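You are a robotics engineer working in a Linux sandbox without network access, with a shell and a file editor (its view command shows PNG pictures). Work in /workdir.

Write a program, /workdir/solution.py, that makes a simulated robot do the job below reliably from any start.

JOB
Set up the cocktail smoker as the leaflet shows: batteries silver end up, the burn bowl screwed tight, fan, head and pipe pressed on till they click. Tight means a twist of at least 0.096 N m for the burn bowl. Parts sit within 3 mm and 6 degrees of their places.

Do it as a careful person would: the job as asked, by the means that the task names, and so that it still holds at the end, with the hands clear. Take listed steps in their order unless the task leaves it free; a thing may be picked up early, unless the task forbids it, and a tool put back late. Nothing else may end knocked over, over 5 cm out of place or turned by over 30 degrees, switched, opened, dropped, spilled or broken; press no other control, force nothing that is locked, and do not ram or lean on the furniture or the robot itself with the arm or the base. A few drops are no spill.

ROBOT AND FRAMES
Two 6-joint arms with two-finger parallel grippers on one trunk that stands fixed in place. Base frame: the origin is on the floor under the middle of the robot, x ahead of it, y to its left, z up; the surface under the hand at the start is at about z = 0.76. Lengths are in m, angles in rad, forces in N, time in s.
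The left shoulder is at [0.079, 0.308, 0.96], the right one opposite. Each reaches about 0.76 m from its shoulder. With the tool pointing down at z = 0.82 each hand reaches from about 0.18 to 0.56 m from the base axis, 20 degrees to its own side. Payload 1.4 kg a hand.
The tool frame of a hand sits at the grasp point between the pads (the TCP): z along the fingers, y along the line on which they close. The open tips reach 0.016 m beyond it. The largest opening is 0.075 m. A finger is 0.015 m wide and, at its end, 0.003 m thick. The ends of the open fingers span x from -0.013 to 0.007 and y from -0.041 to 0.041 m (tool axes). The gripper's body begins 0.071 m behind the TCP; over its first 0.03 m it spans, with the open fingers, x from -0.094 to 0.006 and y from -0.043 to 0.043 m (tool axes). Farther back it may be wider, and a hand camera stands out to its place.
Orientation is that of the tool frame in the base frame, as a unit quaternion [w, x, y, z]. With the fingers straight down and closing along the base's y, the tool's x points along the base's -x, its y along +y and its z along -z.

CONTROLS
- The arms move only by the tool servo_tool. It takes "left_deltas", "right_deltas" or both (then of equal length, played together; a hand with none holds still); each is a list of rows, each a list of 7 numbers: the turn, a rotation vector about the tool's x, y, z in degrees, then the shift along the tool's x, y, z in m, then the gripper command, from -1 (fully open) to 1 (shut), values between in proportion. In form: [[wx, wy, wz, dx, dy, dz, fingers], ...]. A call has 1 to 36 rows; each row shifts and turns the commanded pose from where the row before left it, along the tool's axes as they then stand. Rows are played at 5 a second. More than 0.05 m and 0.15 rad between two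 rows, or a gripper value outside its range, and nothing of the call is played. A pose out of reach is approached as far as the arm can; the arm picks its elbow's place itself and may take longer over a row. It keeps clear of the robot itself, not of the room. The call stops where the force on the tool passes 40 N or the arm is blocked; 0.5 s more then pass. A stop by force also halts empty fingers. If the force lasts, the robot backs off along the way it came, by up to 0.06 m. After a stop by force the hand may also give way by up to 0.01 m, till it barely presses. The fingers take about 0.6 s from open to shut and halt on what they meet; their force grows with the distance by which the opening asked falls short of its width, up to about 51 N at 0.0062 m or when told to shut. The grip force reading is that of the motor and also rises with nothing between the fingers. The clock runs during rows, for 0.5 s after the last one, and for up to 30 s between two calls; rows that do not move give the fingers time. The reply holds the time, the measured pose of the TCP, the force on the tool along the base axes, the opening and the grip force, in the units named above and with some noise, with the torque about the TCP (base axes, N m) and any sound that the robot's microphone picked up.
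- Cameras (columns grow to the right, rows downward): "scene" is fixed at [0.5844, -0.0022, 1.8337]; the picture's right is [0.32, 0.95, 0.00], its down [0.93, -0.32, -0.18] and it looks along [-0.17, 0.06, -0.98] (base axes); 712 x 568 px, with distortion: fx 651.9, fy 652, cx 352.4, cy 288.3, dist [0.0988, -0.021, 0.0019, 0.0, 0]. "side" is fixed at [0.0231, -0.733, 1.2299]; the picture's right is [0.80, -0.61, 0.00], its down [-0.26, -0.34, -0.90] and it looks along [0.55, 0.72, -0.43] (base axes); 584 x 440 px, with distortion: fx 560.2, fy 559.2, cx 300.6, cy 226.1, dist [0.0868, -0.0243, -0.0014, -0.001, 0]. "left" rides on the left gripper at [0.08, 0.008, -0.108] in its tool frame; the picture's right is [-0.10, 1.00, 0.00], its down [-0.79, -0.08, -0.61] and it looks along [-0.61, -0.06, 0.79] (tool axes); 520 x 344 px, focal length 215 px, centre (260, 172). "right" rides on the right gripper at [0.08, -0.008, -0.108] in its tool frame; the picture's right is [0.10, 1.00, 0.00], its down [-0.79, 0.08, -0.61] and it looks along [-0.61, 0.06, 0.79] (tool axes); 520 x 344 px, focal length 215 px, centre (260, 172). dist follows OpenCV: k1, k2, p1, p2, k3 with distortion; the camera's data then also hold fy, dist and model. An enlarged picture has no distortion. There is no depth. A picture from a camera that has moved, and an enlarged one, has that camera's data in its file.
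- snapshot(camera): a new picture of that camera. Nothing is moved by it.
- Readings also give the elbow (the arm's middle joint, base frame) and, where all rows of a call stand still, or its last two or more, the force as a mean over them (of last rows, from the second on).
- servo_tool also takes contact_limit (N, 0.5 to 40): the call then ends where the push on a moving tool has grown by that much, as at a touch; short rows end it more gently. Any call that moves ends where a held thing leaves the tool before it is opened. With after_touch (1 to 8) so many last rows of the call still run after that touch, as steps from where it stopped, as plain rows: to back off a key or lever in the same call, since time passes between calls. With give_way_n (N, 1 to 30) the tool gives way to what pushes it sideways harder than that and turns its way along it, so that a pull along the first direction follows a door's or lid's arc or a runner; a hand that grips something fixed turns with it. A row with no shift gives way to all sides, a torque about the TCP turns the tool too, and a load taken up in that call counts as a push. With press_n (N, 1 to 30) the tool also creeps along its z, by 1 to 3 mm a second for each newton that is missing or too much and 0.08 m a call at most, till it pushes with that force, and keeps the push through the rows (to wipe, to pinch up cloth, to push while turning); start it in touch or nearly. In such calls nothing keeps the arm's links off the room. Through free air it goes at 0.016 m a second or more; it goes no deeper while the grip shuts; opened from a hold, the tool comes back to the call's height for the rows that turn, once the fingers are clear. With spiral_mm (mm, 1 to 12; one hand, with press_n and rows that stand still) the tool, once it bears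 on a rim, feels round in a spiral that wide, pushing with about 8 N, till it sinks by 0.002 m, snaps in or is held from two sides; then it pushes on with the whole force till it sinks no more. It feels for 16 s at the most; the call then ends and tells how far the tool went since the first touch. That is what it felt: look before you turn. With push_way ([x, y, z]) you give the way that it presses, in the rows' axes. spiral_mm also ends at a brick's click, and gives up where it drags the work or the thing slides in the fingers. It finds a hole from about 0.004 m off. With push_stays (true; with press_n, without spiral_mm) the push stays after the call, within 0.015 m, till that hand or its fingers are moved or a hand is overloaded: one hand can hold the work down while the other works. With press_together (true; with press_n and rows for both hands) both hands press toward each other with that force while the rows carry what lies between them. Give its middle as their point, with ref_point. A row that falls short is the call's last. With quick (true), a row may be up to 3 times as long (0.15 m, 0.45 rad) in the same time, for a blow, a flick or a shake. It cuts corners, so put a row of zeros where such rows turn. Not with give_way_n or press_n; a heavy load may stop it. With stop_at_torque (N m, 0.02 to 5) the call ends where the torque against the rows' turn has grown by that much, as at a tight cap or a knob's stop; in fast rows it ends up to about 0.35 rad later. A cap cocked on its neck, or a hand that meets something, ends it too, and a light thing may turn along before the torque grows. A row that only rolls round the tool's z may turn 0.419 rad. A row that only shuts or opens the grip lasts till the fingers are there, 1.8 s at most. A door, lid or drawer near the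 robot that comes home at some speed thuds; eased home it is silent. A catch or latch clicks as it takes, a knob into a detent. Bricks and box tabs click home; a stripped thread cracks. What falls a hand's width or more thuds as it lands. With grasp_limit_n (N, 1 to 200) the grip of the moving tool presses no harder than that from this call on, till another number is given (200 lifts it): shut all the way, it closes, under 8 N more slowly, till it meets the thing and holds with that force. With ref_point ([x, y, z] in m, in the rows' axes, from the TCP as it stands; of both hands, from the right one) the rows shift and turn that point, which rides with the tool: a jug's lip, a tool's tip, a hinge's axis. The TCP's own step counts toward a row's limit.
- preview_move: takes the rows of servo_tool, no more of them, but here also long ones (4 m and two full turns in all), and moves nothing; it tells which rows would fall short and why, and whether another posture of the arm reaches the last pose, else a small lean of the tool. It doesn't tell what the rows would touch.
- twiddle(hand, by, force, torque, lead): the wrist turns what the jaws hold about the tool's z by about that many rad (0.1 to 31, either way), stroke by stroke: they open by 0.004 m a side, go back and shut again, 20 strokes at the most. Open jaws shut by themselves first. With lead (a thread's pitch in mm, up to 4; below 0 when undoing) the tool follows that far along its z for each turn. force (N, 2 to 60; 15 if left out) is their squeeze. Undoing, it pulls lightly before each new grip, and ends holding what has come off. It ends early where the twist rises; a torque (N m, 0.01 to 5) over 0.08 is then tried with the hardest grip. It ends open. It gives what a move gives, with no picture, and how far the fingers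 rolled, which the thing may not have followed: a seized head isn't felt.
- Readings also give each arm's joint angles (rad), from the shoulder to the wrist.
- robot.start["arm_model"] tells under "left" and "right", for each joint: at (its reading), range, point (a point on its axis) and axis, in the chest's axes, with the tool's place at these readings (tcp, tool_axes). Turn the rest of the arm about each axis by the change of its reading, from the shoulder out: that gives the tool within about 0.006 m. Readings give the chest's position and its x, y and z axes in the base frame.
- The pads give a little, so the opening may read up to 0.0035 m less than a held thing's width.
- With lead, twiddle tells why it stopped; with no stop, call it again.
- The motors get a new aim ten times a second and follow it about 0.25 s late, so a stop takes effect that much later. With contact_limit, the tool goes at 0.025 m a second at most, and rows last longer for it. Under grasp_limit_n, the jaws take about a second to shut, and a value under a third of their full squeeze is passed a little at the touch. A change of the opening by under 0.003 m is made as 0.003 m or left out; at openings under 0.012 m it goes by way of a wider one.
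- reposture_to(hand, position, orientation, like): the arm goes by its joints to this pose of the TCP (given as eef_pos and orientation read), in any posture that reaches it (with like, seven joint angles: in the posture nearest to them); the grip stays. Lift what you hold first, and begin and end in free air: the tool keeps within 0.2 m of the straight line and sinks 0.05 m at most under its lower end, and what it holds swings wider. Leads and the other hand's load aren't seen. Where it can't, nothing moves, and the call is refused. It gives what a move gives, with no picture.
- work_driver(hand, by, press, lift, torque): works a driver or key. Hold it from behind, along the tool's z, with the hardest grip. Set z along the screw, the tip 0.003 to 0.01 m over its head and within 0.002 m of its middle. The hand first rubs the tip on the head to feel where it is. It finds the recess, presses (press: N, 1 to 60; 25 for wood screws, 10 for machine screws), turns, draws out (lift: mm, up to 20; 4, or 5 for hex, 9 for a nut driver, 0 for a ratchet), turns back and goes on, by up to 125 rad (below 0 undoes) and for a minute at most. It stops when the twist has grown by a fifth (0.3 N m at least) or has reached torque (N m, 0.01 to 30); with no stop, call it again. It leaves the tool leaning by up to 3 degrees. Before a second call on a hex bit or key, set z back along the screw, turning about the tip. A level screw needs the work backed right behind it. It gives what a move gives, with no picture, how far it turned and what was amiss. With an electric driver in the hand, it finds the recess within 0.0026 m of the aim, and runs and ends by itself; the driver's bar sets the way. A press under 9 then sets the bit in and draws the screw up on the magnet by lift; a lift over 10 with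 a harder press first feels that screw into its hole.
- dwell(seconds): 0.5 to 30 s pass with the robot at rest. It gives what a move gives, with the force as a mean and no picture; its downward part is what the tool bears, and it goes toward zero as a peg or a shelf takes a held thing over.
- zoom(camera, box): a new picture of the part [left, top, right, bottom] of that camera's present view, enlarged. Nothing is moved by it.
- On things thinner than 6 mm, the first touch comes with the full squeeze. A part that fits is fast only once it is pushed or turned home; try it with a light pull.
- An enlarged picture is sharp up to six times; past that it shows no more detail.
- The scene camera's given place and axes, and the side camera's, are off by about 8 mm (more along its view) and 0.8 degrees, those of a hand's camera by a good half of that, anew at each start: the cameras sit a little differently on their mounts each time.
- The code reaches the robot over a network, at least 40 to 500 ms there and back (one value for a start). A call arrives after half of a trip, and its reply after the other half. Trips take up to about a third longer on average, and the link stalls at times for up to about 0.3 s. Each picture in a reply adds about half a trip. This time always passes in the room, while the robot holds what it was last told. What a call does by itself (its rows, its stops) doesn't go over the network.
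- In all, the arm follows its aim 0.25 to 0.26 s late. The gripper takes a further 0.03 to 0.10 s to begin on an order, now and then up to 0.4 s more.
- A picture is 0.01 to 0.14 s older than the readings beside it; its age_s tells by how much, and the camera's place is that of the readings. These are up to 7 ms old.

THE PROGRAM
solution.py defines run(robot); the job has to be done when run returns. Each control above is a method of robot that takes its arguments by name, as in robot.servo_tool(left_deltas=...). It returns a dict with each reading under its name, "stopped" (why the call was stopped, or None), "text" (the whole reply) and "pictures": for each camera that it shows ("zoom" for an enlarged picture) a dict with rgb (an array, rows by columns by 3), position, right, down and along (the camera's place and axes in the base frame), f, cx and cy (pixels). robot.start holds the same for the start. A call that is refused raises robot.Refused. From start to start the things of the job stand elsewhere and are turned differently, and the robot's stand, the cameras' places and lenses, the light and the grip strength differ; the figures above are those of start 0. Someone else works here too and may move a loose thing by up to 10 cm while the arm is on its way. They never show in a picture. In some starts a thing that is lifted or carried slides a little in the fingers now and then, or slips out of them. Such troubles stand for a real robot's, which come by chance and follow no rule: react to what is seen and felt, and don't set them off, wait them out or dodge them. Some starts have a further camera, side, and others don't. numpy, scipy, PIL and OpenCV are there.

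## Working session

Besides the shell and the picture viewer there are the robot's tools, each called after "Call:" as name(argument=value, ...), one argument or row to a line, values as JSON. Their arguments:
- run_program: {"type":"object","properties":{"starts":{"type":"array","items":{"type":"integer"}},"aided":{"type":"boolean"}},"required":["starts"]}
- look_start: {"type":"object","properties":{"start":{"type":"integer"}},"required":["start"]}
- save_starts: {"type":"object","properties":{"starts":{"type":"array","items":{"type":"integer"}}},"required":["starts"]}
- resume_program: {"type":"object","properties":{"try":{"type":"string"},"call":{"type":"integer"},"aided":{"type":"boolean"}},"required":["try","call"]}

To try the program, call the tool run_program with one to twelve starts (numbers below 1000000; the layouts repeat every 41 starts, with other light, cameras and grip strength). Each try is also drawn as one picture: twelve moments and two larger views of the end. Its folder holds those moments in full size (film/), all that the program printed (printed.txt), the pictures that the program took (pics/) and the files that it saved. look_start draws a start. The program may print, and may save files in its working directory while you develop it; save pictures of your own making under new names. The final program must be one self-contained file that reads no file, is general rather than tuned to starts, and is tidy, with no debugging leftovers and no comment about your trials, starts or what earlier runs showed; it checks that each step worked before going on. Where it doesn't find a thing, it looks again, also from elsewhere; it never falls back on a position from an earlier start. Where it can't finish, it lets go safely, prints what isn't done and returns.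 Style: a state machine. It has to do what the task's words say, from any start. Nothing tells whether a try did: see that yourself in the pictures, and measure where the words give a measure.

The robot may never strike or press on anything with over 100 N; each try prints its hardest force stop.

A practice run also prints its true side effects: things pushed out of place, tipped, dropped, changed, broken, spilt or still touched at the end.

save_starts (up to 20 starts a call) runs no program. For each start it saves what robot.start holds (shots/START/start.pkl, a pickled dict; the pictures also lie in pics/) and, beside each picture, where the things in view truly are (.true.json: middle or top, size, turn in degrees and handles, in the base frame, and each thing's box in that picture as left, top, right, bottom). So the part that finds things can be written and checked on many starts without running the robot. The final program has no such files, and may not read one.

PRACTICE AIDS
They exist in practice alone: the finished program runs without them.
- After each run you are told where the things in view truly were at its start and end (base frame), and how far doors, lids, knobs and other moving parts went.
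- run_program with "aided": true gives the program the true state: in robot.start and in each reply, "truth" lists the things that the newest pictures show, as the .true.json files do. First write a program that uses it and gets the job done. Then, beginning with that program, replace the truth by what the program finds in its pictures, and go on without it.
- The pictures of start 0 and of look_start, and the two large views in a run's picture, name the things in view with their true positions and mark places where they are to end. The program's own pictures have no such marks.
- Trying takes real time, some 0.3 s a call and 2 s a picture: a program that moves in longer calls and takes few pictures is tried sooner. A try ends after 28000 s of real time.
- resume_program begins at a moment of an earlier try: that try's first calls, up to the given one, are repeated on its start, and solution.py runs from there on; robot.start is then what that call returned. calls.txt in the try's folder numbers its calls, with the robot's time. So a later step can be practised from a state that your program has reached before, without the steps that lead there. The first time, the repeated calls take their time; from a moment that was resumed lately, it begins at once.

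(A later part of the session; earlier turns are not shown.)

```bash
cd /workdir && sed -n 331,600p src/job.py; cat src/match.py
```

```text
        if not self.close_on(arm, self.plan.pick, P, 0 if upright(P) else 0.004):
            self.failed.append(self.plan.pick)
            arm.glide(backed(arm.tool, self.rise(arm.tool, P)), 0.3)
            return State.APPROACH
        arm.load, arm.bare = self.name, arm.sag
        del self.places[self.name]
        T = moved(arm.tool, 0.03 * UP)
        arm.glide(T, 0.25)
        arm.weigh(T)
        return State.CHOOSE

    def hand_over(self):
        """Holds the part out, and has the other hand find it and take it."""
        giver, taker, G, again = self.arm, self.plan.taker, self.plan.grip, self.visits[State.HAND_OVER] % 2 == 0
        self.room.park(taker)
        self.room.travel(giver, self.plan.meeting @ inv(giver.hold))
        taker.opening, guesses = self.part.width + 14, self.pivoted(*(7, 16, 28, 40)[:4 if again else 2])
        for reach, back in ((0.035, 45) if again else (0.02, 60), (0.006, 30)):
            self.room.travel(taker, guesses[0] @ G @ shift(0, 0, -back), 0.015)
            guesses = [self.sighted(taker, self.name, guesses, reach, 3)]
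            if guesses[0] is None:
                return State.PUT_DOWN if again else State.HAND_OVER
        P = guesses[0]
        giver.hold = inv(giver.tool) @ P
        if not self.close_on(taker, P @ G, P):
            taker.glide(taker.tool @ shift(0, 0, -40), 0.3)
            return State.HAND_OVER if self.visits[State.HAND_OVER] % 4 else State.PUT_DOWN
        giver.unload()
        self.arm, taker.load, taker.bare = taker, self.name, taker.sag
        giver.grip(self.part.width + 14)
        giver.glide(giver.tool @ shift(0, 0, -50), 0.3)
        return State.CHOOSE

    def carry(self):
        """Puts the free hand where its camera sees the part's place from the side, and brings the part over it."""
        watcher, part = self.other, self.part
        tools = [self.tool_for(self.goal @ shift(0, 0, height)) for height in (part.sink + part.over, part.sink / 2)]
        T = self.sight.post(watcher, self.arm, tools, 0.15 if self.visits[State.CARRY] == 1 else -1)
        if T is None:
            self.room.park(watcher)
        elif gap(watcher.tool, T)[0] > 0.001 or watcher.opening < OPEN:
            watcher.opening = OPEN
            self.room.travel(watcher, T)
        self.room.travel(self.arm, tools[0])
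        self.sight.boards.clear()
        return State.ALIGN

    def align(self):
        """Measures the held part against the board, and corrects until it hangs just over its entry.

        If it has met the entry's edge more than once, it is tried a little to one side after another.
        """
        arm, was = self.arm, self.places["board"]
        if not self.follow_board():
            del self.places["board"]
            return State.FIND
        if gap(was, self.places["board"])[0] > 0.02:
            return State.CARRY
        tries = self.visits[State.INSERT]
        entry = self.goal @ shift(*rz(2.4 * tries) @ [np.clip(tries - 1, 0, 2) / 2, 0, self.part.sink + 7])
        for turn in range(5):
            P = self.measure(*[([self.held], 0.005), (self.pivoted(7), 0.01), (self.pivoted(16, 28), 0.02)][turn == 0:])
            if P is None:
                return State.CARRY if self.visits[State.CARRY] % 2 else State.PUT_DOWN
            arm.hold = inv(arm.tool) @ P
            T = self.tool_for(entry)
            if arm.slack(ik(arm.hand, T)) < 0.05:
                return State.SWAP if self.name == "pipe" else State.PUT_DOWN
            near = np.linalg.norm((P - entry)[:2, 3]) < (0.25 + 0.14 * self.part.play + 0.2 * turn) * MM
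            if turn and near and gap(arm.tool, T)[1] < 0.01 * self.part.play:
                break
            if gap(arm.tool, T)[0] > 0.005:
                arm.glide(T, 0.3)
            if not arm.settle(T, arm.hold[:3, 3], 0.8 * MM):
                arm.glide(moved(T, 0.012 * UP), 0.3)
        return State.INSERT

    def insert(self):
        """Lowers the part until it bears lightly, and lifts it again if it has met the entry's edge."""
        arm, part = self.arm, self.part
        arm.lower((self.height - max(part.sink - 6.5, 0)) * MM, 0.012, 0 if part.fall else 2)
        self.sight.boards.clear()
        if self.name == "bowl":
            return State.THREAD
        deep = part.sink > 10
        if part.sink and self.height > max(part.sink - (5 if deep else 2.5), 3):
            x, y, z = self.offset()
            if z > part.sink - 3 if deep else z > part.sink - 2 and np.hypot(x, y) > 0.4 * self.visits[State.INSERT]:
                arm.glide(moved(arm.tool, 0.012 * UP), 0.2)
                return State.ALIGN
        if part.sink > 6.5:
            arm.glide(self.tool_for(self.goal), 0.12)
        return State.PRESS if part.push else State.RELEASE

    def press(self):
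        """Presses the held part home. The pipe, which fingertips would slide off, is set anew if it hasn't clicked."""
        self.bear_down(self.tool_for(self.goal), PAD, self.part.push)
        if self.name == "pipe" and not self.clicked and self.visits[State.PRESS] < 3:
            self.arm.glide(self.tool_for(self.goal @ shift(0, 0, self.part.sink + 12)), 0.12)
            return State.ALIGN
        return State.RELEASE

    def thread(self):
        """Turns the bowl, bearing down lightly, so that its thread catches."""
        arm, gauge = self.arm, self.room.gauge(self.arm, self.part.width + 10)

        def free(angle):
            q = self.round_bowl(angle, angle)[0]
            return arm.slack(q) > 0.12 and gauge(fk(arm.hand, q)) > 0.003

        self.arc = [[0.2 * way, *takewhile(free, way * np.arange(0.3, 0.95, 0.1))][-1] for way in (1, -1)]
        arm.follow([arm.joints, *self.round_bowl(-0.1, self.arc[1], 5)], 0.6, force=2)
        if self.offset()[2] > 6.5:
            arm.follow(self.round_bowl(self.arc[1], 0, 8), 0.8)
            arm.glide(moved(arm.tool, 0.012 * UP), 0.2)
            return State.ALIGN
        self.places[self.name] = self.goal
        arm.unload()
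        return State.SCREW

    def screw(self):
        """One long stroke, with a grip so light that it slips before the thread can strip."""
        if not self.regrip(self.arc[0], 18):
            return State.RECENTRE
        return State.SCREW if self.arm.follow(self.round_bowl(*self.arc), 1.1, stop_at_torque=0.1) else State.TIGHTEN

    def tighten(self):
        """One short, firmer stroke. The bowl is tight once three in a row have met the twist."""
        angle = min(self.arc[0], 0.3)
        if not self.regrip(angle, 26):
            return State.RECENTRE
        self.arm.follow(self.round_bowl(angle, angle - 0.5), 0.8, stop_at_torque=TWIST)
        self.twists = self.twists + 1 if "torque" in (self.link.readings["stopped"] or "") else 0
        return (State.SCREW, State.TIGHTEN, State.TIGHTEN, State.RELEASE)[self.twists]

    def recentre(self):
        """Lifts the open fingers off the bowl and sets them round it anew."""
        arm, self.twists = self.arm, 0
        arm.grip(self.part.width + 18)
        arm.glide(moved(arm.tool, 0.025 * UP), 0.3)
        arm.glide(moved(self.tool_for(self.goal), 0.03 * UP), 0.6)
        self.follow_board()
        arm.glide(self.tool_for(self.goal), 0.3)
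        return State.SCREW

    def release(self):
        self.let_go(self.goal, 4 if self.part.fall else 8)
        return State.CHECK

    def check(self):
        """Measures the part in its place. If it stands proud it is pressed again; if it is askew it is set anew."""
        part = self.part
        self.arm.grip(OPEN)
        self.sight.boards.clear()
        seat = self.goal @ shift(0, 0, -part.fall)
        P = self.measure(([seat], 0.008))
        if P is None:
            askew = [seat @ shift(0, 0, part.sink) @ pose(rot(0.3 * axis)) for axis in (0 * UP, *circle(1, 6)[0])]
            P = seat if self.clicked else self.measure((askew, 0.02))
        if P is None:
            return State.LOST
        x, y, z = (inv(seat) @ P)[:3, 3] / MM
        askew = np.hypot(x, y) > part.play + 1 or P[2, 2] < np.cos(0.09) and self.name != "ice"
        if self.name == "bowl":
            if z > part.play:
                return State.RECENTRE
        elif not self.clicked and (askew or z > (part.sink + 0.5 if part.crown else part.play)):
            self.places[self.name] = P
            return State.APPROACH
        elif part.crown and (z > part.play or part.clicks and not self.clicked and self.visits[State.POKE] < 3):
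            return State.POKE
        if self.name == "head":
            self.sight.landmark = HEADED_BOARD
        self.places[self.todo.pop(0)] = seat
        self.visits, self.failed, self.misses, self.link.heard = Counter(), [], [], ""
        return State.CHOOSE

    def poke(self):
        """Presses the part home with the tips of the shut fingers."""
        arm, part = self.arm, self.part
        self.follow_board()
        self.places[self.name] = self.goal
        crown = apply(self.goal, np.array(part.crown) * MM)
        tilts = np.radians(np.arange(10, 56, 5))
        tools = np.array([pose(tool_axes(bearing(arm.hand, crown), tilt), crown) @ pose(p=-TIP) for tilt in tilts])
        T = tools[(strain(arm, tools, 0.02) + 5 * tilts).argmin()]
        arm.opening = 0.0
        self.room.travel(arm, moved(T, 0.03 * UP), 0.01)
        arm.glide(moved(T, 0.01 * UP), 0.3)
        arm.settle(moved(T, 0.01 * UP), TIP, MM)
        arm.lower(0.008, 0.012, 2)
        self.bear_down(T, TIP, HARDEST if part.push > 10 else 10)
        arm.glide(moved(arm.tool, 0.03 * UP), 0.3)
        return State.CHECK

    def lost(self):
        """The part isn't where it was thought to be, or has left the fingers."""
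        arm, layout = self.arm, self.layouts(self.name)[0]
        if arm.load:
            arm.unload()
            arm.glide(moved(arm.tool, 0.03 * UP), 0.5)
        if self.name in self.places:
            self.misses.append(apply(self.places[self.name], self.shape.middle))
        if len(self.misses) > 1:
            self.untouched.discard(self.name)
        for name in layout if self.name in self.untouched else [self.name]:
            self.places.pop(name, None)
        return State.FIND

    def back_off(self):
        """An arm was stopped on its way, so the things on the table are looked for anew, and other grips are tried."""
        for arm in self.arms.values():
            arm.glide(moved(arm.tool, 0.03 * UP + 0.03 * unit(shoulder(arm.hand) - arm.tool[:3, 3])), 0.4)
        if self.arm.load and self.visits[State.BACK_OFF] % 2 == 0:
            return State.PUT_DOWN
        if self.plan.arm:
            self.failed.append(self.plan.pick)
        for name in self.untouched & set(self.todo):
            for member in self.layouts(name)[0]:
                self.places.pop(member, None)
        return State.FIND

    def swap(self):
        """The part sits so in the fingers that this hand can't put it in place, so the other hand is to take it."""
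        self.plan = Planner(self.room, self.name, self.goal, []).swapped(self.arm, self.other)
        return State.CHOOSE

    def put_down(self):
        """Sets the held part on a free spot of the table, from where it can be gripped afresh."""
        self.room.park(self.other)
        arm, bodies, width = self.arm, self.room.bodies(self.arm).values(), round(self.part.width + 10)
        rests = [UPRIGHT] * (self.name != "pipe") + TUMBLED.get(self.name, [])
        radius = np.linalg.norm(self.shape.box[1, :2])
        spots, rim = corners(np.arange(0.36 + radius, 0.6, 0.03), np.arange(-0.36, 0.37, 0.04), [TABLE]), circle(radius, 12)[0]
        rooms = [min(self.room.clearance(np.vstack([rim, rim / 2]) + spot + 0.008 * UP, bodies), 0.045)
                 - 0.05 * np.linalg.norm(spot - arm.tool[:3, 3]) for spot in spots]
        spots = spots[np.argsort(rooms)[::-max(self.visits[State.PUT_DOWN], 1)][:8]]
        places = np.array([pose(rz(yaw), spot) @ rest for spot, yaw, rest in product(spots, HEADINGS, rests)])
        drops = np.maximum(0.006 - headroom(hand_skin(width), places @ inv(arm.hold)), 0)
        tools = moved(places @ inv(arm.hold), drops[:, None] * UP)
        costs = strain(arm, tools, 0.03, self.room.gauge(arm, width)) + 300 * drops - 5 * places[:, 2, 2]
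        best = costs.argmin()
        if costs[best] == np.inf:
            raise Blocked
        self.room.travel(arm, moved(tools[best], 0.02 * UP))
        arm.lower(arm.tool[2, 3] - tools[best, 2, 3], 0.02, 2)
        self.let_go(places[best], 10)
        arm.glide(arm.tool @ shift(0, 0, -40), 0.25)
        return State.CHOOSE

    def give_up(self):
        if self.arm.load:
            with suppress(Slipped, Blocked, self.link.robot.Refused):
                self.put_down()
        return State.FINISH

    def finish(self):
        for arm in (self.arm, self.other):
            with suppress(Slipped, Blocked, self.link.robot.Refused):
                if not arm.load and arm.opening == 0:
                    arm.grip(arm.width + 10)
                    arm.glide(backed(arm.tool, 0.03), 0.3)
                self.room.park(arm)
        print("Not done: " + ", ".join(self.todo) if self.todo else "The smoker is set up.")
        return State.DONE


def run(robot):
    Job(robot).run()


# ---------------------------------------------------------------- fitting edge models to pictures

Trace = namedtuple("Trace", "pixels normals slopes tints scale")
Fit = namedtuple("Fit", "pose cov support count misfit")


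def camera_pose(picture):
    u, _, vt = np.linalg.svd(np.c_[picture["right"], picture["down"], picture["along"]])
    return pose(u @ vt, picture["position"])


class View:
    """A picture without distortion, the pose of its camera, and the shapes known to block it."""

    def __init__(self, picture, camera):
        self.rgb = picture["rgb"].astype(np.float32)
        self.f, self.centre = picture["f"], np.array([picture["cx"], picture["cy"]]) - 0.5
        self.size = np.array(self.rgb.shape[1::-1])
        self.camera, self.blockers, self.maps = camera, [], {}

    @property
    def eye(self):
        return self.camera[:3, 3]

    def matte(self):
        """The same view with all brightness evened out, in which a glossy thing shows by its colour."""
        view, level = copy(self), np.log(self.rgb + 25)
        view.rgb, view.maps = 110 * np.exp(2 * (level - level.mean(2, keepdims=True))) - 25, {}
        return view

    def project(self, points):
        c = apply(inv(self.camera), points)
        return self.centre + self.f * c[..., :2] / np.maximum(c[..., 2:], 1e-3)

    def ray(self, pixel):
        return unit(self.camera[:3, :3] @ [*(pixel - self.centre) / self.f, 1])

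    def inside(self, pixels, border=2):
        return ((pixels >= border) & (pixels <= self.size - 1 - border)).all(-1)

    def colours(self, pixels):
        flat = np.asarray(pixels, np.float32).reshape(len(pixels), -1, 2)
        got = cv2.remap(self.rgb, flat, None, cv2.INTER_LINEAR, borderMode=cv2.BORDER_REPLICATE)
        return got.reshape(*np.shape(pixels)[:-1], 3)

    def trace(self, shape, T, border=2, blocked=True):
        """Pixels and picture normals of the shape's visible edges, and how a twist of T shifts them."""
        points, normals, shows, tints = shape.outline(apply(inv(T), self.eye))
        C = inv(self.camera) @ T
        c = apply(C, points)
        pixels = self.centre + self.f * c[:, :2] / np.maximum(c[:, 2:], 1e-3)
        shows &= (c[:, 2] > 0.02) & self.inside(pixels, border)
        for blocker, B in self.blockers if blocked else ():
            if blocker not in shape.members:
                shows[shows] = ~blocker.hides(apply(inv(B), self.eye), apply(inv(B) @ T, points[shows]), 0.3 * MM)
        points, normals, scale = points[shows], normals[shows], self.f / c[shows, 2]
        across = (normals @ C[:3, :3].T)[:, :2]
        slopes = np.c_[np.cross(points, normals), normals] * (scale / np.linalg.norm(across, axis=1))[:, None]
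        return Trace(pixels[shows], unit(across), slopes, tints[shows], scale)

    def share(self, shape, T):
        """How much of the shape's outline is in the picture and not blocked."""
        return len(self.trace(shape, T).pixels) / (1 + len(self.trace(shape, T, -1000, blocked=False).pixels))

    def edges_near(self, trace, reach):
        """For each traced point, the offsets along its normal of the four best colour steps, and their weights."""
        steps = np.arange(-reach - 3, reach + 4)
        along = np.c_[-trace.normals[:, 1], trace.normals[:, 0]]
        line = trace.pixels[:, None] + steps[:, None] * trace.normals[:, None]
        colour = np.mean([self.colours(line + k * along[:, None]) for k in (-2, -1, 0, 1, 2)], 0)
        slope = ndimage.gaussian_filter1d(colour, 1.0, 1, order=1)
        contrast = slope / (ndimage.gaussian_filter1d(colour, 2.0, 1) + 25)
        size, weight = np.linalg.norm(slope, axis=2), np.linalg.norm(contrast, axis=2)
        weight = weight ** 2 / (weight ** 2 + 0.04 ** 2) * (0.5 + 0.5 * weight / (weight + 0.15))
        weight *= np.where(dots(contrast, trace.tints[:, None]) > 0, 0.15, 1.0)
        a, b, c = size[:, 2:-4], size[:, 3:-3], size[:, 4:-2]
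        weight = np.where((b > a) & (b >= c) & self.inside(line[:, 3:-3]), weight[:, 3:-3], 0)
        offset = steps[3:-3] + np.clip(0.5 * (a - c) / np.minimum(a - 2 * b + c, -1e-6), -0.5, 0.5)
        best = np.argsort(-weight, 1)[:, :4]
        return np.take_along_axis(offset, best, 1), np.take_along_axis(weight, best, 1)

    def responses(self, tint, shrink):
        """How well each place of the shrunk picture suits an edge of this tint, for each of 16 directions."""
        if (tint, shrink) not in self.maps:
            small = cv2.resize(self.rgb, None, fx=1 / shrink, fy=1 / shrink, interpolation=cv2.INTER_AREA)
            small = np.log(cv2.GaussianBlur(small, (0, 0), 0.7) + 25)
            gx, gy = (cv2.Sobel(small, cv2.CV_32F, *d) / 8 for d in ((1, 0), (0, 1)))
            if any(tint):
                gx, gy = (-(g @ np.float32(unit(tint)))[..., None] for g in (gx, gy))
            total = (gx ** 2 + gy ** 2).sum(2)
            strength, maps = np.sqrt(total) / (np.sqrt(total) + 0.04), []
            for a in np.arange(16) * np.pi / 8:
                g = np.float32(np.cos(a)) * gx + np.float32(np.sin(a)) * gy
                power = ((np.maximum(g, 0) if any(tint) else g) ** 2).sum(2)
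                fit = cv2.dilate((power / (total + 1e-9)) ** 3 * strength, np.ones((3, 3), np.uint8))
                maps.append(np.uint8(255 * cv2.GaussianBlur(fit, (0, 0), 1.0)))
            self.maps[tint, shrink] = np.array(maps)
        return self.maps[tint, shrink]


def sweep(view, shape, poses, reach, grain, best=4, grounded=None):
    """The best few distinct poses among those given, each slid by up to reach across the picture in steps of grain.

    They swing round the camera; or, given a function that sets a pose on its ground or refuses it, they slide level.
    """
    found, level = [], grounded is not None
    if not poses:
        return found
    scale = view.f / max(np.median([apply(inv(view.camera), T[:3, 3])[2] for T in poses]), 0.05)
    shrink = max(int(round(grain * scale)), 1)
    n = int(reach * scale / shrink) + 1
    for T in poses:
        trace = view.trace(shape, T, -n * shrink, blocked=len(poses) < 30)
        if len(trace.pixels) < 12:
            continue
        cells = np.round((trace.pixels + 0.5) / shrink - 0.5).astype(int)
        bins = np.round(np.arctan2(trace.normals[:, 1], trace.normals[:, 0]) * 8 / np.pi).astype(int) % 16
        score = np.zeros((2 * n + 1, 2 * n + 1), np.int32)
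        for (u, v), b, tint in zip(cells.tolist(), bins, trace.tints.tolist()):
            top, left = max(n - v, 0), max(n - u, 0)
            part = view.responses(tuple(tint), shrink)[b, v - n + top:max(v + n + 1, 0), u - n + left:max(u + n + 1, 0)]
            score[top:top + part.shape[0], left:left + part.shape[1]] += part
        middle = apply(T, shape.middle)
        pixel = view.project(middle) if level else trace.pixels.mean(0)
        for _ in range(2):
            v, u = np.unravel_index(score.argmax(), score.shape)
            ray = view.ray(pixel + shrink * np.array([u - n, v - n]))
            if not level:
                found.append((score[v, u] / len(bins), turned(T, rot(np.cross(view.ray(pixel), ray)), view.eye)))
            elif ray[2] < -0.05:
                found.append((score[v, u] / len(bins), moved(T, view.eye + ray * (middle - view.eye)[2] / ray[2] - middle)))
            score[max(v - 4, 0):v + 5, max(u - 4, 0):u + 5] = 0
    tried, kept = [], []
    for _, T in sorted(found, key=lambda x: -x[0]):
        if len(kept) < best and all(gap(T, K)[0] > 3 * grain or gap(T, K)[1] > 0.2 for K in tried):
            S = grounded(T) if level else T
            if S is not None:
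                tried.append(T)
                kept.append(S)
    return kept


def refine(views, shape, T, cov, reach, prior=None, rounds=3):
    """Pulls the pose T onto the edges in the views, within reach, under a prior pose of covariance cov."""
    prior, stiffness = T if prior is None else prior, np.linalg.inv(cov)
    for k in range(rounds):
        found = []
        for view in views:
            trace = view.trace(shape, T)
            if len(trace.pixels):
                span = max(reach * np.median(trace.scale) / 2 ** k, 3.0)
                offset, weight = view.edges_near(trace, int(min(span * 1.3, 45)) + 1)
                found.append((trace.slopes, offset, weight, np.full((len(offset), 1), span / 2)))
        if sum(len(f[0]) for f in found) < 12:
            return Fit(T, cov, 0.0, 0, 0.0)
        slopes, offsets, weights, widths = map(np.concatenate, zip(*found))
        drift, x = untwist(inv(prior) @ T), np.zeros(6)
        for step in range(12):
            width = np.maximum(widths * 0.85 ** step, 0.8)
            likely = weights * np.exp(-0.5 * ((offsets - (slopes @ x)[:, None]) / width) ** 2)
            share = likely / (likely.sum(1, keepdims=True) + 0.08) / (2 * width) ** 2
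            info = slopes.T @ (slopes * share.sum(1, keepdims=True))
            x = np.linalg.solve(info + stiffness, slopes.T @ (share * offsets).sum(1) - stiffness @ drift)
        T = T @ twist(x)
    support = (np.minimum(weights * 2, 1) * np.exp(-0.5 * ((offsets - (slopes @ x)[:, None]) / 1.2) ** 2)).max(1)
    drift = untwist(inv(prior) @ T)
    return Fit(T, np.linalg.inv(info + stiffness), support.mean(), len(support), np.sqrt(drift @ stiffness @ drift))


def best_fit(fits):
    return max(fits, key=lambda fit: fit.support, default=Fit(np.eye(4), np.eye(6), 0.0, 0, 0.0))


def mosaic(tiles):
    """One picture from enlarged parts of the same camera's view."""
    f = np.mean([tile["f"] for tile in tiles])
    spans = np.array([[(np.array(corner) - [t["cx"], t["cy"]]) * f / t["f"] for corner in ((0, 0), t["rgb"].shape[1::-1])]
                      for t in tiles])
    centre = -spans[:, 0].min(0)
    size = tuple(int(v) for v in spans[:, 1].max(0) + centre)
    rgb = np.zeros((size[1], size[0], 3), np.uint8)
    for tile, span in zip(tiles, spans):
        k = f / tile["f"]
        warp = np.c_[k * np.eye(2), span[0] + centre + (k - 1) / 2]
        cv2.warpAffine(tile["rgb"], warp, size, rgb, cv2.INTER_LINEAR, cv2.BORDER_TRANSPARENT)
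    return {"rgb": rgb, "f": f, "cx": centre[0], "cy": centre[1]}
```

```bash
cd /workdir && cat exp/dev.py; cat tools/mk.sh tools/ck.sh tools/ckload.py tools/ed.py; cat tmp/r2.py; cat tmp/r5.py; cat tools/sum.py
```

```text
import pickle, time, traceback
np.set_printoptions(precision=2, suppress=True, linewidth=200)
LOG = open('log.txt', 'w')
def say(*a,**k):
    print(*a, file=LOG, flush=True,**k)
NAMES={'oak pellet':'pellet','rocks glass':'glass','ice ball':'ice','smoke dome':'dome','fan wheel':'fan','smoker head':'head','burn bowl':'bowl','smoke pipe':'pipe','ice mould':'mould','smoker board':'board'}
def true_poses(truth):
    out={};nb=0
    for t in truth or []:
        n=NAMES.get(t['name'])
        if t['name']=='battery': n=('first battery','second battery')[nb];nb+=1
        if n is None or 'centre' not in t: continue
        out[n]=pose(rz(np.radians(t['yaw'])),[*t['centre'][:2],t['foot_top_z'][0]])
    return out
def fmt(x): return '[%.1f %.1f %.1f deg | %.1f %.1f %.1f mm]'%(*np.degrees(x[:3]),*(x[3:]*1e3))
def spy(cls,name,after):
    f=getattr(cls,name)
    def g(*a,**k):
        r=f(*a,**k);after(r,*a,**k);return r
    setattr(cls,name,g)
spy(Sight,'fit_board',lambda r,s,arm,reach:(r.support<.6 or VERBOSE or reach>.1) and say('  board',arm.hand,reach,'%.2f'%r.support,r.count,fmt(untwist(inv(s.room.places['board'])@r.pose)),'sd',np.sqrt(np.diag(r.cov)[3:])*1e3))
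spy(Sight,'fit_fingers',lambda r,s,arm,v:say('  fingers',arm.hand,'%.2f'%r.support,r.count,fmt(untwist(arm.given_mount@r.pose)),'sd',fmt(np.sqrt(np.diag(r.cov)))))
VIEWS=[]
def keep(tag,views,**k):
    VIEWS.append(dict(tag=tag,views=[dict(rgb=np.uint8(v.rgb.clip(0,255)),f=v.f,cx=v.centre[0]+.5,cy=v.centre[1]+.5,camera=v.camera.copy(),blockers=[(next((n for n,x in SHAPES.items() if x is s),None) or round(2*s.bulk[0][:,1].min()),T) for s,T in v.blockers]) for v in views],**k))
def save(): pickle.dump(VIEWS,open('views.pkl','wb'))
VERBOSE=0
J=None
def on_locate(r,s,views,name,T,*a):
    T=T[0]
    keep(name+' '+STATE,views,fits=[(name,r.pose)])
    say('  locate',name,'%.2f'%r.support,r.count,'moved',fmt(untwist(inv(T)@r.pose)),*(('goal',fmt(untwist(inv(J.goal)@r.pose))) if STATE not in('approach','hand_over') else ()),len(views))
spy(Sight,'locate',on_locate)
def on_play(r,a,aims,**k):
    R=a.link.readings
    known=('stops so far','t:','left_','right_','left joints allow','right joints allow','chest','truth')
    extra=[l for l in R['text'].splitlines() if not l.startswith(known)]
    if extra or not r: say('   !!',a.hand,R['stopped'],extra)
    if J and J.todo and J.part.base in J.places:
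        print(a.link.robot.calls,STATE,a.hand,len(aims),'part',fmt(untwist(inv(J.goal)@a.tool@a.hold)) if a.load else '','lag',((np.array(aims[-1])+a.offsets-a.joints)*1e3).round(),'way',a.way.astype(int),'sag',(a.sag*1e3).round(),'F',a.read('force'),'M',a.read('moment'),'w %.1f'%a.width,file=TRACE,flush=True)
    if STATE in LOUD and J and a is J.arm:
        P=inv(J.goal)@a.tool@a.hold
        say('    play',fmt(untwist(P)),'F',np.array(R.get(a.hand+'_mean force',a.read('force'))),'M',a.read('moment'),'w %.1f'%a.width)
LOUD=('insert','press','screw');TRACE=open('log.txt'.replace('log','trace'),'w') if LOG.name!='/dev/null' else LOG
spy(Arm,'play',on_play)
spy(Arm,'settle',lambda r,a,T,point=np.zeros(3),within=0:say('  settle',r,(apply(a.tool,point)-apply(T,point))*1e3))
spy(Arm,'grip',lambda r,a,*x:say('  grip',x,'%.1f'%a.width,a.read('grip_force')))
def ht(T): return '-' if T is None else '(%.0f %.0f)'%(np.degrees(np.arctan2(T[1,2],T[0,2])),np.degrees(np.arccos(-T[2,2])))
def on_plan(p,*a): say('  plan',p.arm and (p.arm.hand,'%.1f'%p.cost,ht(p.pick),ht(p.put)),p.taker and ('relay',p.grip[:3,3]*1e3,ht(p.meeting@p.grip)))
spy(Planner,'best',on_plan)
spy(Sight,'spot',lambda r,s,view,shape,search,sh:say('  spot',search,'%.2f'%r.support,r.count,r.pose[:3,3]*1e3,'%.0f'%np.degrees(yaw_of(r.pose))))
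spy(Sight,'overview',lambda r,s,eye,n:(setattr(r,'blockers',list(s.room.bodies().values())),keep('overview '+eye.name,[r],fits=[],places=dict(s.room.places))))
spy(Sight,'register',lambda r,s,v:say('  register',r,fmt(untwist(inv(s.scene.mount)@v.camera))))
spy(Job,'set_board',lambda r,j,B:say('  set board',B[:3,3]*1e3,'%.1f'%np.degrees(yaw_of(B))))
def only(j):
    if ONLY:
        keepers=[n for n in PARTS if n in ONLY or n not in j.untouched]
        for n in list(PARTS):
            if n not in keepers: del PARTS[n]
        j.todo=[n for n in ONLY]
spy(Job,'calibrate',lambda r,j:only(j))
STATE=''
def wrap_state(n):
    f=getattr(Job,n)
    def g(j):
        global STATE,J
        STATE,J=n,j
        if n in CKPT: checkpoint(j,n)
        if time.time()-T0>5000 and n=='find': raise RuntimeError('too long')
        if n!='choose': say('==',n,j.todo[:1],'t',j.link.readings['t'],'real %.0f'%(time.time()-T0),'call',j.link.robot.calls)
        return f(j)
    setattr(Job,n,g)
for st in State:
    if hasattr(Job,st.name.lower()): wrap_state(st.name.lower())
T0=time.time()
_run=run
CKPT=('approach','press','carry','hand_over','find','poke','lost','finish','check','put_down')
RESUME=None;ONLY=None
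class Proxy:
    def __init__(s,robot): s.robot,s.start,s.calls,s.Refused=robot,robot.start,0,robot.Refused
    def __getattr__(s,n):
        def f(**k):
            s.calls+=1
            return getattr(s.robot,n)(**k)
        return f
def plain(x,j):
    if isinstance(x,Counter): return ('@cnt',{k.name:v for k,v in x.items()})
    if isinstance(x,Arm): return ('@arm',x.hand)
    if isinstance(x,tuple) and hasattr(x,'_fields'): return ('@nt',type(x).__name__,[plain(v,j) for v in x])
    return x
def unplain(x,j):
    if isinstance(x,tuple) and len(x) and isinstance(x[0],str):
        if x[0]=='@cnt': return Counter({State[k]:v for k,v in x[1].items()})
        if x[0]=='@arm': return j.arms[x[1]]
        if x[0]=='@nt': return globals()[x[1]](*[unplain(v,j) for v in x[2]])
    return x
def checkpoint(j,n):
    start={k:v for k,v in j.link.robot.start.items() if k!='pictures'}
    start['pictures']={c:{k:(v.shape if k=='rgb' else v) for k,v in p.items()} for c,p in j.link.robot.start['pictures'].items()}
    pickle.dump(dict(state=n,heard=j.link.heard,calls=j.link.robot.calls,start=start,readings={k:v for k,v in j.link.readings.items() if k!='pictures'},
      arms={h:{k:v for k,v in a.__dict__.items() if k!='link'} for h,a in j.arms.items()},places=j.places,scene=j.sight.scene.mount,
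      job={k:plain(v,j) for k,v in j.__dict__.items() if k not in('link','arms','room','sight','places')}),open('ck_%d.pkl'%j.link.robot.calls,'wb'))
def resumed(robot):
    import base64,zlib
    c=pickle.loads(zlib.decompress(base64.b64decode(RESUME)))
    for p in c['start']['pictures'].values(): p['rgb']=np.zeros(p['rgb'],np.uint8)
    robot.start,robot.calls=c['start'],c['calls']
    j=Job(robot);j.link.readings=c['readings']
    for h,a in j.arms.items(): a.__dict__.update(c['arms'][h])
    j.places.update(c['places']);j.sight.scene.mount=c['scene']
    if 'head' not in c['job']['todo'] and 'head' not in c['job']['untouched']: j.sight.landmark=HEADED_BOARD
    for a in j.arms.values(): a.bare=getattr(a,'bare',a.sag);a.aimed=c['arms'][a.hand].get('aimed',ik(a.hand,a.command))
    j.__dict__.update({k:unplain(v,j) for k,v in c['job'].items() if k!='clicked'});j.link.heard=c.get('heard','')
    return j,State[c['state'].upper()]
def main(robot):
    if RESUME:
        j,state=resumed(robot)
        only(j)
        for n in list(PARTS):
            if n not in j.todo and n in j.untouched: del PARTS[n]
        j.visits[state]-=1;j.run(state)
    else:
        j=Job(robot)
        j.run()
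def run(robot):
    try: main(Proxy(robot))
    except Exception: say(traceback.format_exc());raise
    finally:
        save()
        if J and 'board' in J.places: say('end',*(n+fmt(untwist(inv(J.places['board'])@T)) for n,T in J.places.items() if n in PARTS and n not in J.todo),'board',J.places.get('board',np.eye(4))[:3,3]*1e3,sep='\n  ')
#!/bin/bash
cd /workdir; cat $(for f in $(cat src/ORDER); do echo src/$f.py; done) "$@" > solution.py; python -c "exec(open('solution.py').read().replace(\"open('log.txt'\",\"open('/dev/null'\"))"
#!/bin/bash
# tools/ck.sh RUN CALL [extra files]: dev build that resumes from a checkpoint
cd /workdir; r=$1; c=$2; shift 2
python -c "
import base64,zlib
print('RESUME=%r'%base64.b64encode(zlib.compress(open('runs/$r/ck_$c.pkl','rb').read())).decode())" > tmp/ck.py
tools/mk.sh exp/dev.py tmp/ck.py "$@"
exec(open('/workdir/tools/env.py').read())
class Fake:
    class Refused(Exception): pass
def ckload(run,call):
    c=pickle.load(open(f'/workdir/runs/{run}/ck_{call}.pkl','rb'))
    for p in c['start']['pictures'].values(): p['rgb']=np.zeros(p['rgb'],np.uint8)
    r=Fake();r.start=c['start'];j=Job(r);j.link.readings=c['readings']
    def un(x):
        if isinstance(x,tuple) and len(x) and isinstance(x[0],str):
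            if x[0]=='@cnt': return Counter({State[k]:v for k,v in x[1].items()})
            if x[0]=='@arm': return j.arms[x[1]]
            if x[0]=='@nt': return globals()[x[1]](*[un(v) for v in x[2]])
        return x
    for h,a in j.arms.items(): a.__dict__.update(c['arms'][h])
    j.places.update(c['places']);j.sight.scene.mount=c['scene']
    j.__dict__.update({k:un(v) for k,v in c['job'].items() if k!='clicked'})
    if 'head' not in j.todo: j.sight.landmark=HEADED_BOARD
    return j
def put(j,arm,q,width=None):
    T=fk(arm.hand,q-arm.offsets);x,y,z,w=Rotation.from_matrix(T[:3,:3]).as_quat()
    j.link.readings[arm.hand+'_eef_pos']=T[:3,3];j.link.readings[arm.hand+'_orientation']=[w,x,y,z]
    if width is not None: j.link.readings[arm.hand+'_grip_width']=width*MM;arm.opening=width
def fmt(x): return '[%.1f %.1f %.1f | %.1f %.1f %.1f]'%(*np.degrees(x[:3]),*(x[3:]*1e3))
def ht(T): return '-' if T is None else '(%.0f %.0f)'%(np.degrees(np.arctan2(T[1,2],T[0,2])),np.degrees(np.arccos(-T[2,2])))
def segs(hand,q):
    T,p,_=chain(hand,q)
    return dict(upper=(p[1],p[2]),fore=(p[2],p[3]),wrist=(p[3],p[4]),motor=(p[4],apply(T,[-.044,0,-.08])),cam=(apply(T,[.09,0,-.12]),apply(T,[0,0,-.12])),fing=(apply(T,[-.044,0,-.08]),T[:3,3]))
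def sdist(a,b):
    A=np.linspace(*a,15);B=np.linspace(*b,15);return np.linalg.norm(A[:,None]-B,axis=2).min()
def near(a,qa,b,qb,n=3):
    A,B=segs(a,qa),segs(b,qb)
    return ' '.join('%d %s-%s'%x for x in sorted((round(sdist(A[i],B[k])*1e3),i,k) for i in A for k in B if not(i==k=='fing'))[:n])
def parkq(a):
    spot=np.array([.2,.44*SIDE[a.hand],1.08]);return ik(a.hand,pose(tool_axes(bearing(a.hand,spot),.55),spot))
def sub(f,a,b,n=1):
    f='/workdir/src/'+f+'.py' if '/' not in f else f
    s=open(f).read();assert s.count(a)>=1,(f,a);open(f,'w').write(s.replace(a,b) if n==0 else s.replace(a,b,n))
def cut(f,a,b,new):
    f='/workdir/src/'+f+'.py' if '/' not in f else f
    s=open(f).read();i=s.index(a);j=s.index(b,i+1) if b else len(s);open(f,'w').write(s[:i]+new+s[j:])
exec(open('/workdir/tools/env.py').read())
import glob
def fmt(x): return '[%.1f %.1f %.1f | %.1f %.1f %.1f]'%(*np.degrees(x[:3]),*(x[3:]*1e3))
def mk(p):
    L,B,S,R,r=p
    s = Shape()
    a = np.linspace(0, np.pi / 2, 7)
    bend = np.c_[L - R + R * np.cos(a), 0 * a, B - R + R * np.sin(a)]
    s.tube(np.vstack([[L, 0, 0], bend, bend[::-1] * [-1, 1, 1], [-L, 0, S]]), r, 80, WARM)
    for x, z in ((L, 0), (-L, S)):
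        s.rim(circle(r, 20), (x, 0, z), (0, -90), "outline", WARM, 1.0)
    return s
if not os.path.exists('tmp/pipe.pkl'):
    raw=[]
    for run in sorted(glob.glob('runs/0[23]*/views.pkl')):
        if '034_start13' in run or '034_start17' in run: continue
        es=[e for e in pickle.load(open(run,'rb')) if e['tag'] in('pipe align','pipe insert','pipe check','dome check')]
        for e in es: e['run']=run.split('/')[1]
        al=[e for e in es if e['tag']=='pipe align']
        raw+=al[1:3]+[e for e in es if e['tag']=='pipe check'][-1:]+[e for e in es if e['tag']=='pipe insert'][:1]+[e for e in es if e['tag']=='dome check'][-1:]
    os.makedirs('runs/_pipe',exist_ok=True);pickle.dump(raw,open('runs/_pipe/views.pkl','wb'));open('tmp/pipe.pkl','w')
E_=[e for e in load('_pipe') if len(e['views'])==2 and 'pipe' in e['tag']]
for e in E_:
    for v in e['views']: v.blockers=[b for b in v.blockers if b[0] is not SHAPES['pipe']]
if __name__=='__main__':
  p=np.array([60.1,75,29.3,17.5,4.65])
  for it in range(14):
    s=mk(p);ds=[mk(p+.1*d) for d in np.eye(5)]
    H=np.zeros((5,5));g=np.zeros(5);sup=[]
    for e in E_:
        f=refine(e['views'],s,e.get('T',e['fits'][0][1]@shift(0,0,2.5)),spread(2,4),.003 if it==0 else .0015,rounds=5 if it==0 else 3);e['T']=T=f.pose;sup.append(f.support)
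        rows=[];rhs=[]
        for k,v in enumerate(e['views']):
            t=v.trace(s,T);eye=apply(inv(T),v.eye)
            P0,N0,_,_=s.outline(eye);px=v.project(apply(T,P0))
            idx=np.linalg.norm(px[None]-t.pixels[:,None],axis=2).argmin(1)
            D=np.array([dots(v.project(apply(T,d.outline(eye)[0]))[idx]-t.pixels,t.normals)/.1 for d in ds]).T
            o,w=v.edges_near(t,6);j=(w*np.exp(-.5*(o/3)**2)).argmax(1);i=np.arange(len(j));o=o[i,j];w=np.sqrt(w[i,j]*np.exp(-.5*(o/2.5)**2))/1.0
            A=np.zeros((len(o),17));A[:,:5]=D;A[:,5+6*k:11+6*k]=t.slopes
            rows.append(A*w[:,None]);rhs.append(o*w)
        W=np.diag(1/np.sqrt(np.diag(spread(.3,.7))))*6
        rows.append(np.c_[np.zeros((6,5)),W,-W]);rhs.append(np.zeros(6))
        A=np.vstack(rows);b=np.concatenate(rhs);N=A.T@A;r=A.T@b
        K=N[:5,5:]@np.linalg.inv(N[5:,5:]);H+=N[:5,:5]-K@N[5:,:5];g+=r[:5]-K@r[5:]
    print(p,np.mean(sup),np.sqrt(np.diag(np.linalg.inv(H))),flush=True)
    p=p+np.linalg.solve(H,g)
  for e in E_:
    bl={next((n for n,x in SHAPES.items() if x is q),None):T for q,T in e['views'][0].blockers}
    G=bl['head']@shift(SOCKET_X-p[0],0,LID);P=e['T']
    out=e['run']+' '+e['tag'][5:]+' '+fmt(untwist(inv(G)@P))
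    for v in e['views']:
        f=refine([v],s,P,spread(2,4),.003,rounds=5);f0=refine([v],s,P,spread(.0001,.0001),.001,rounds=1)
        out+='  | %.2f->%.2f '%(f0.support,f.support)+fmt(untwist(inv(P)@f.pose))
    print(out)
  SHAPES['pipe']=s
  for e in E_: e['fits']=[('pipe',e['T'])]
  show([E_[k] for k in (-5,-2,-8)],cols=2,size=900)
exec(open('/workdir/tools/ckload.py').read())
import glob
from scipy.spatial import cKDTree
def pair(Ta,wa,Tb,wb):
    A,B=hand_skin(wa),hand_skin(wb);d,i=cKDTree(apply(Tb,B)).query(apply(Ta,A));k=d.argmin()
    return '%3.0f %s %s'%(d[k]*1e3,(A[k]*1e3).round(),(B[i[k]]*1e3).round())
j=ckload('035_start13',642);g,t=j.arm,j.other
put(j,g,ik(g.hand,j.plan.meeting@inv(g.hold)))
for q in ([ 0.8,0.15,1.73,1.41,2.38,-0.66],[0.84,0.14,1.74,1.41,2.39,-0.69]):
    q=np.array(q)
    print(pair(fk(t.hand,q),24,g.tool,9),pair(fk(t.hand,q-t.offsets),24,g.read_pose(),9),j.room.clearance(apply(fk(t.hand,q),hand_skin(24)),[(SHAPES['pipe'],j.held)]))
for f in sorted(glob.glob('runs/03*/ck_*.pkl')):
    c=pickle.load(open(f,'rb'))
    if c['state']!='hand_over' or '034_start19' in f: continue
    pl=c['job']['plan'][2]
    g=c['job']['arm'][1];t=pl[4][1];M,G=pl[5],pl[6]
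    Tg=M@inv(c['arms'][g]['hold']);Tt=M@G
    print(f[5:],pair(Tt,24,Tg,9),'read',pair(fk(t,ik(t,Tt)-c['arms'][t]['offsets']),24,fk(g,ik(g,Tg)-c['arms'][g]['offsets']),9))
# one line per part: states and key numbers.  python tools/sum.py RUN...
import sys,re,glob
for r in sys.argv[1:]:
    d=glob.glob(f'/workdir/runs/{r}*')[0];print('#',d.split('/')[-1]);part=None;out=[];st='';n=0;last=''
    def flush():
        if out: print(' ',part,' '.join(out))
        out.clear()
    for l in open(d+'/log.txt'):
        m=re.match(r"== (\w+) \[(.*)\] t ([\d.]+) real (\d+) call (\d+)",l)
        if m:
            if st=='align' and last: out.append('x%d %s'%(n,last))
            st=m[1];n=0;last=''
            if m[2]!=part: flush();part=m[2];out.append('t%.0f'%float(m[3]))
            if st=='screw' and out[-1].strip('s')=='': out[-1]+='s'
            else: out.append({'screw':'s','grasp':'g','carry':'c','insert':'i','release':'r','press':'p','approach':'a@'+m[5],'tighten':'T'}.get(st,st if st in('align','check','thread','calibrate','hand_over') else st.upper()+'@'+m[5]))
        elif l.startswith('  locate'):
            m=re.search(r' ([\d.]+) (\d+) moved \[(.*?) deg \| (.*?) mm\](?: goal \[(.*?) deg \| (.*?) mm\])? (\d)',l);n+=1
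            last='%s/%s(%s)'%(m[1],m[7],m[6] or m[4])
            big=max(abs(float(v)) for v in m[3].split()[:2])>3 or max(abs(float(v)) for v in m[4].split())>4
            if st=='align' and big: out.append('MOVED[%s|%s]'%(m[3],m[4]))
            if st in('approach','hand_over'): out.append(m[1])
            elif st!='align': out.append(last)
        elif l.startswith('  plan'): out.append(re.sub(r"[',]|array|None|\s+$",'',l[7:]))
        elif '!!' in l and 'torque grew' not in l: out.append('!'+l.split(None,2)[2].replace('None','').strip()[:60])
        elif l.startswith('  board'): out.append('B:'+'/'.join(l.split()[1:4]))
        elif 'DROP' in l: out.append('DROP')
        elif 'settle False' in l: out.append('unsettled')
        elif 'Traceback' in l: out.append('CRASH')
    flush()
```

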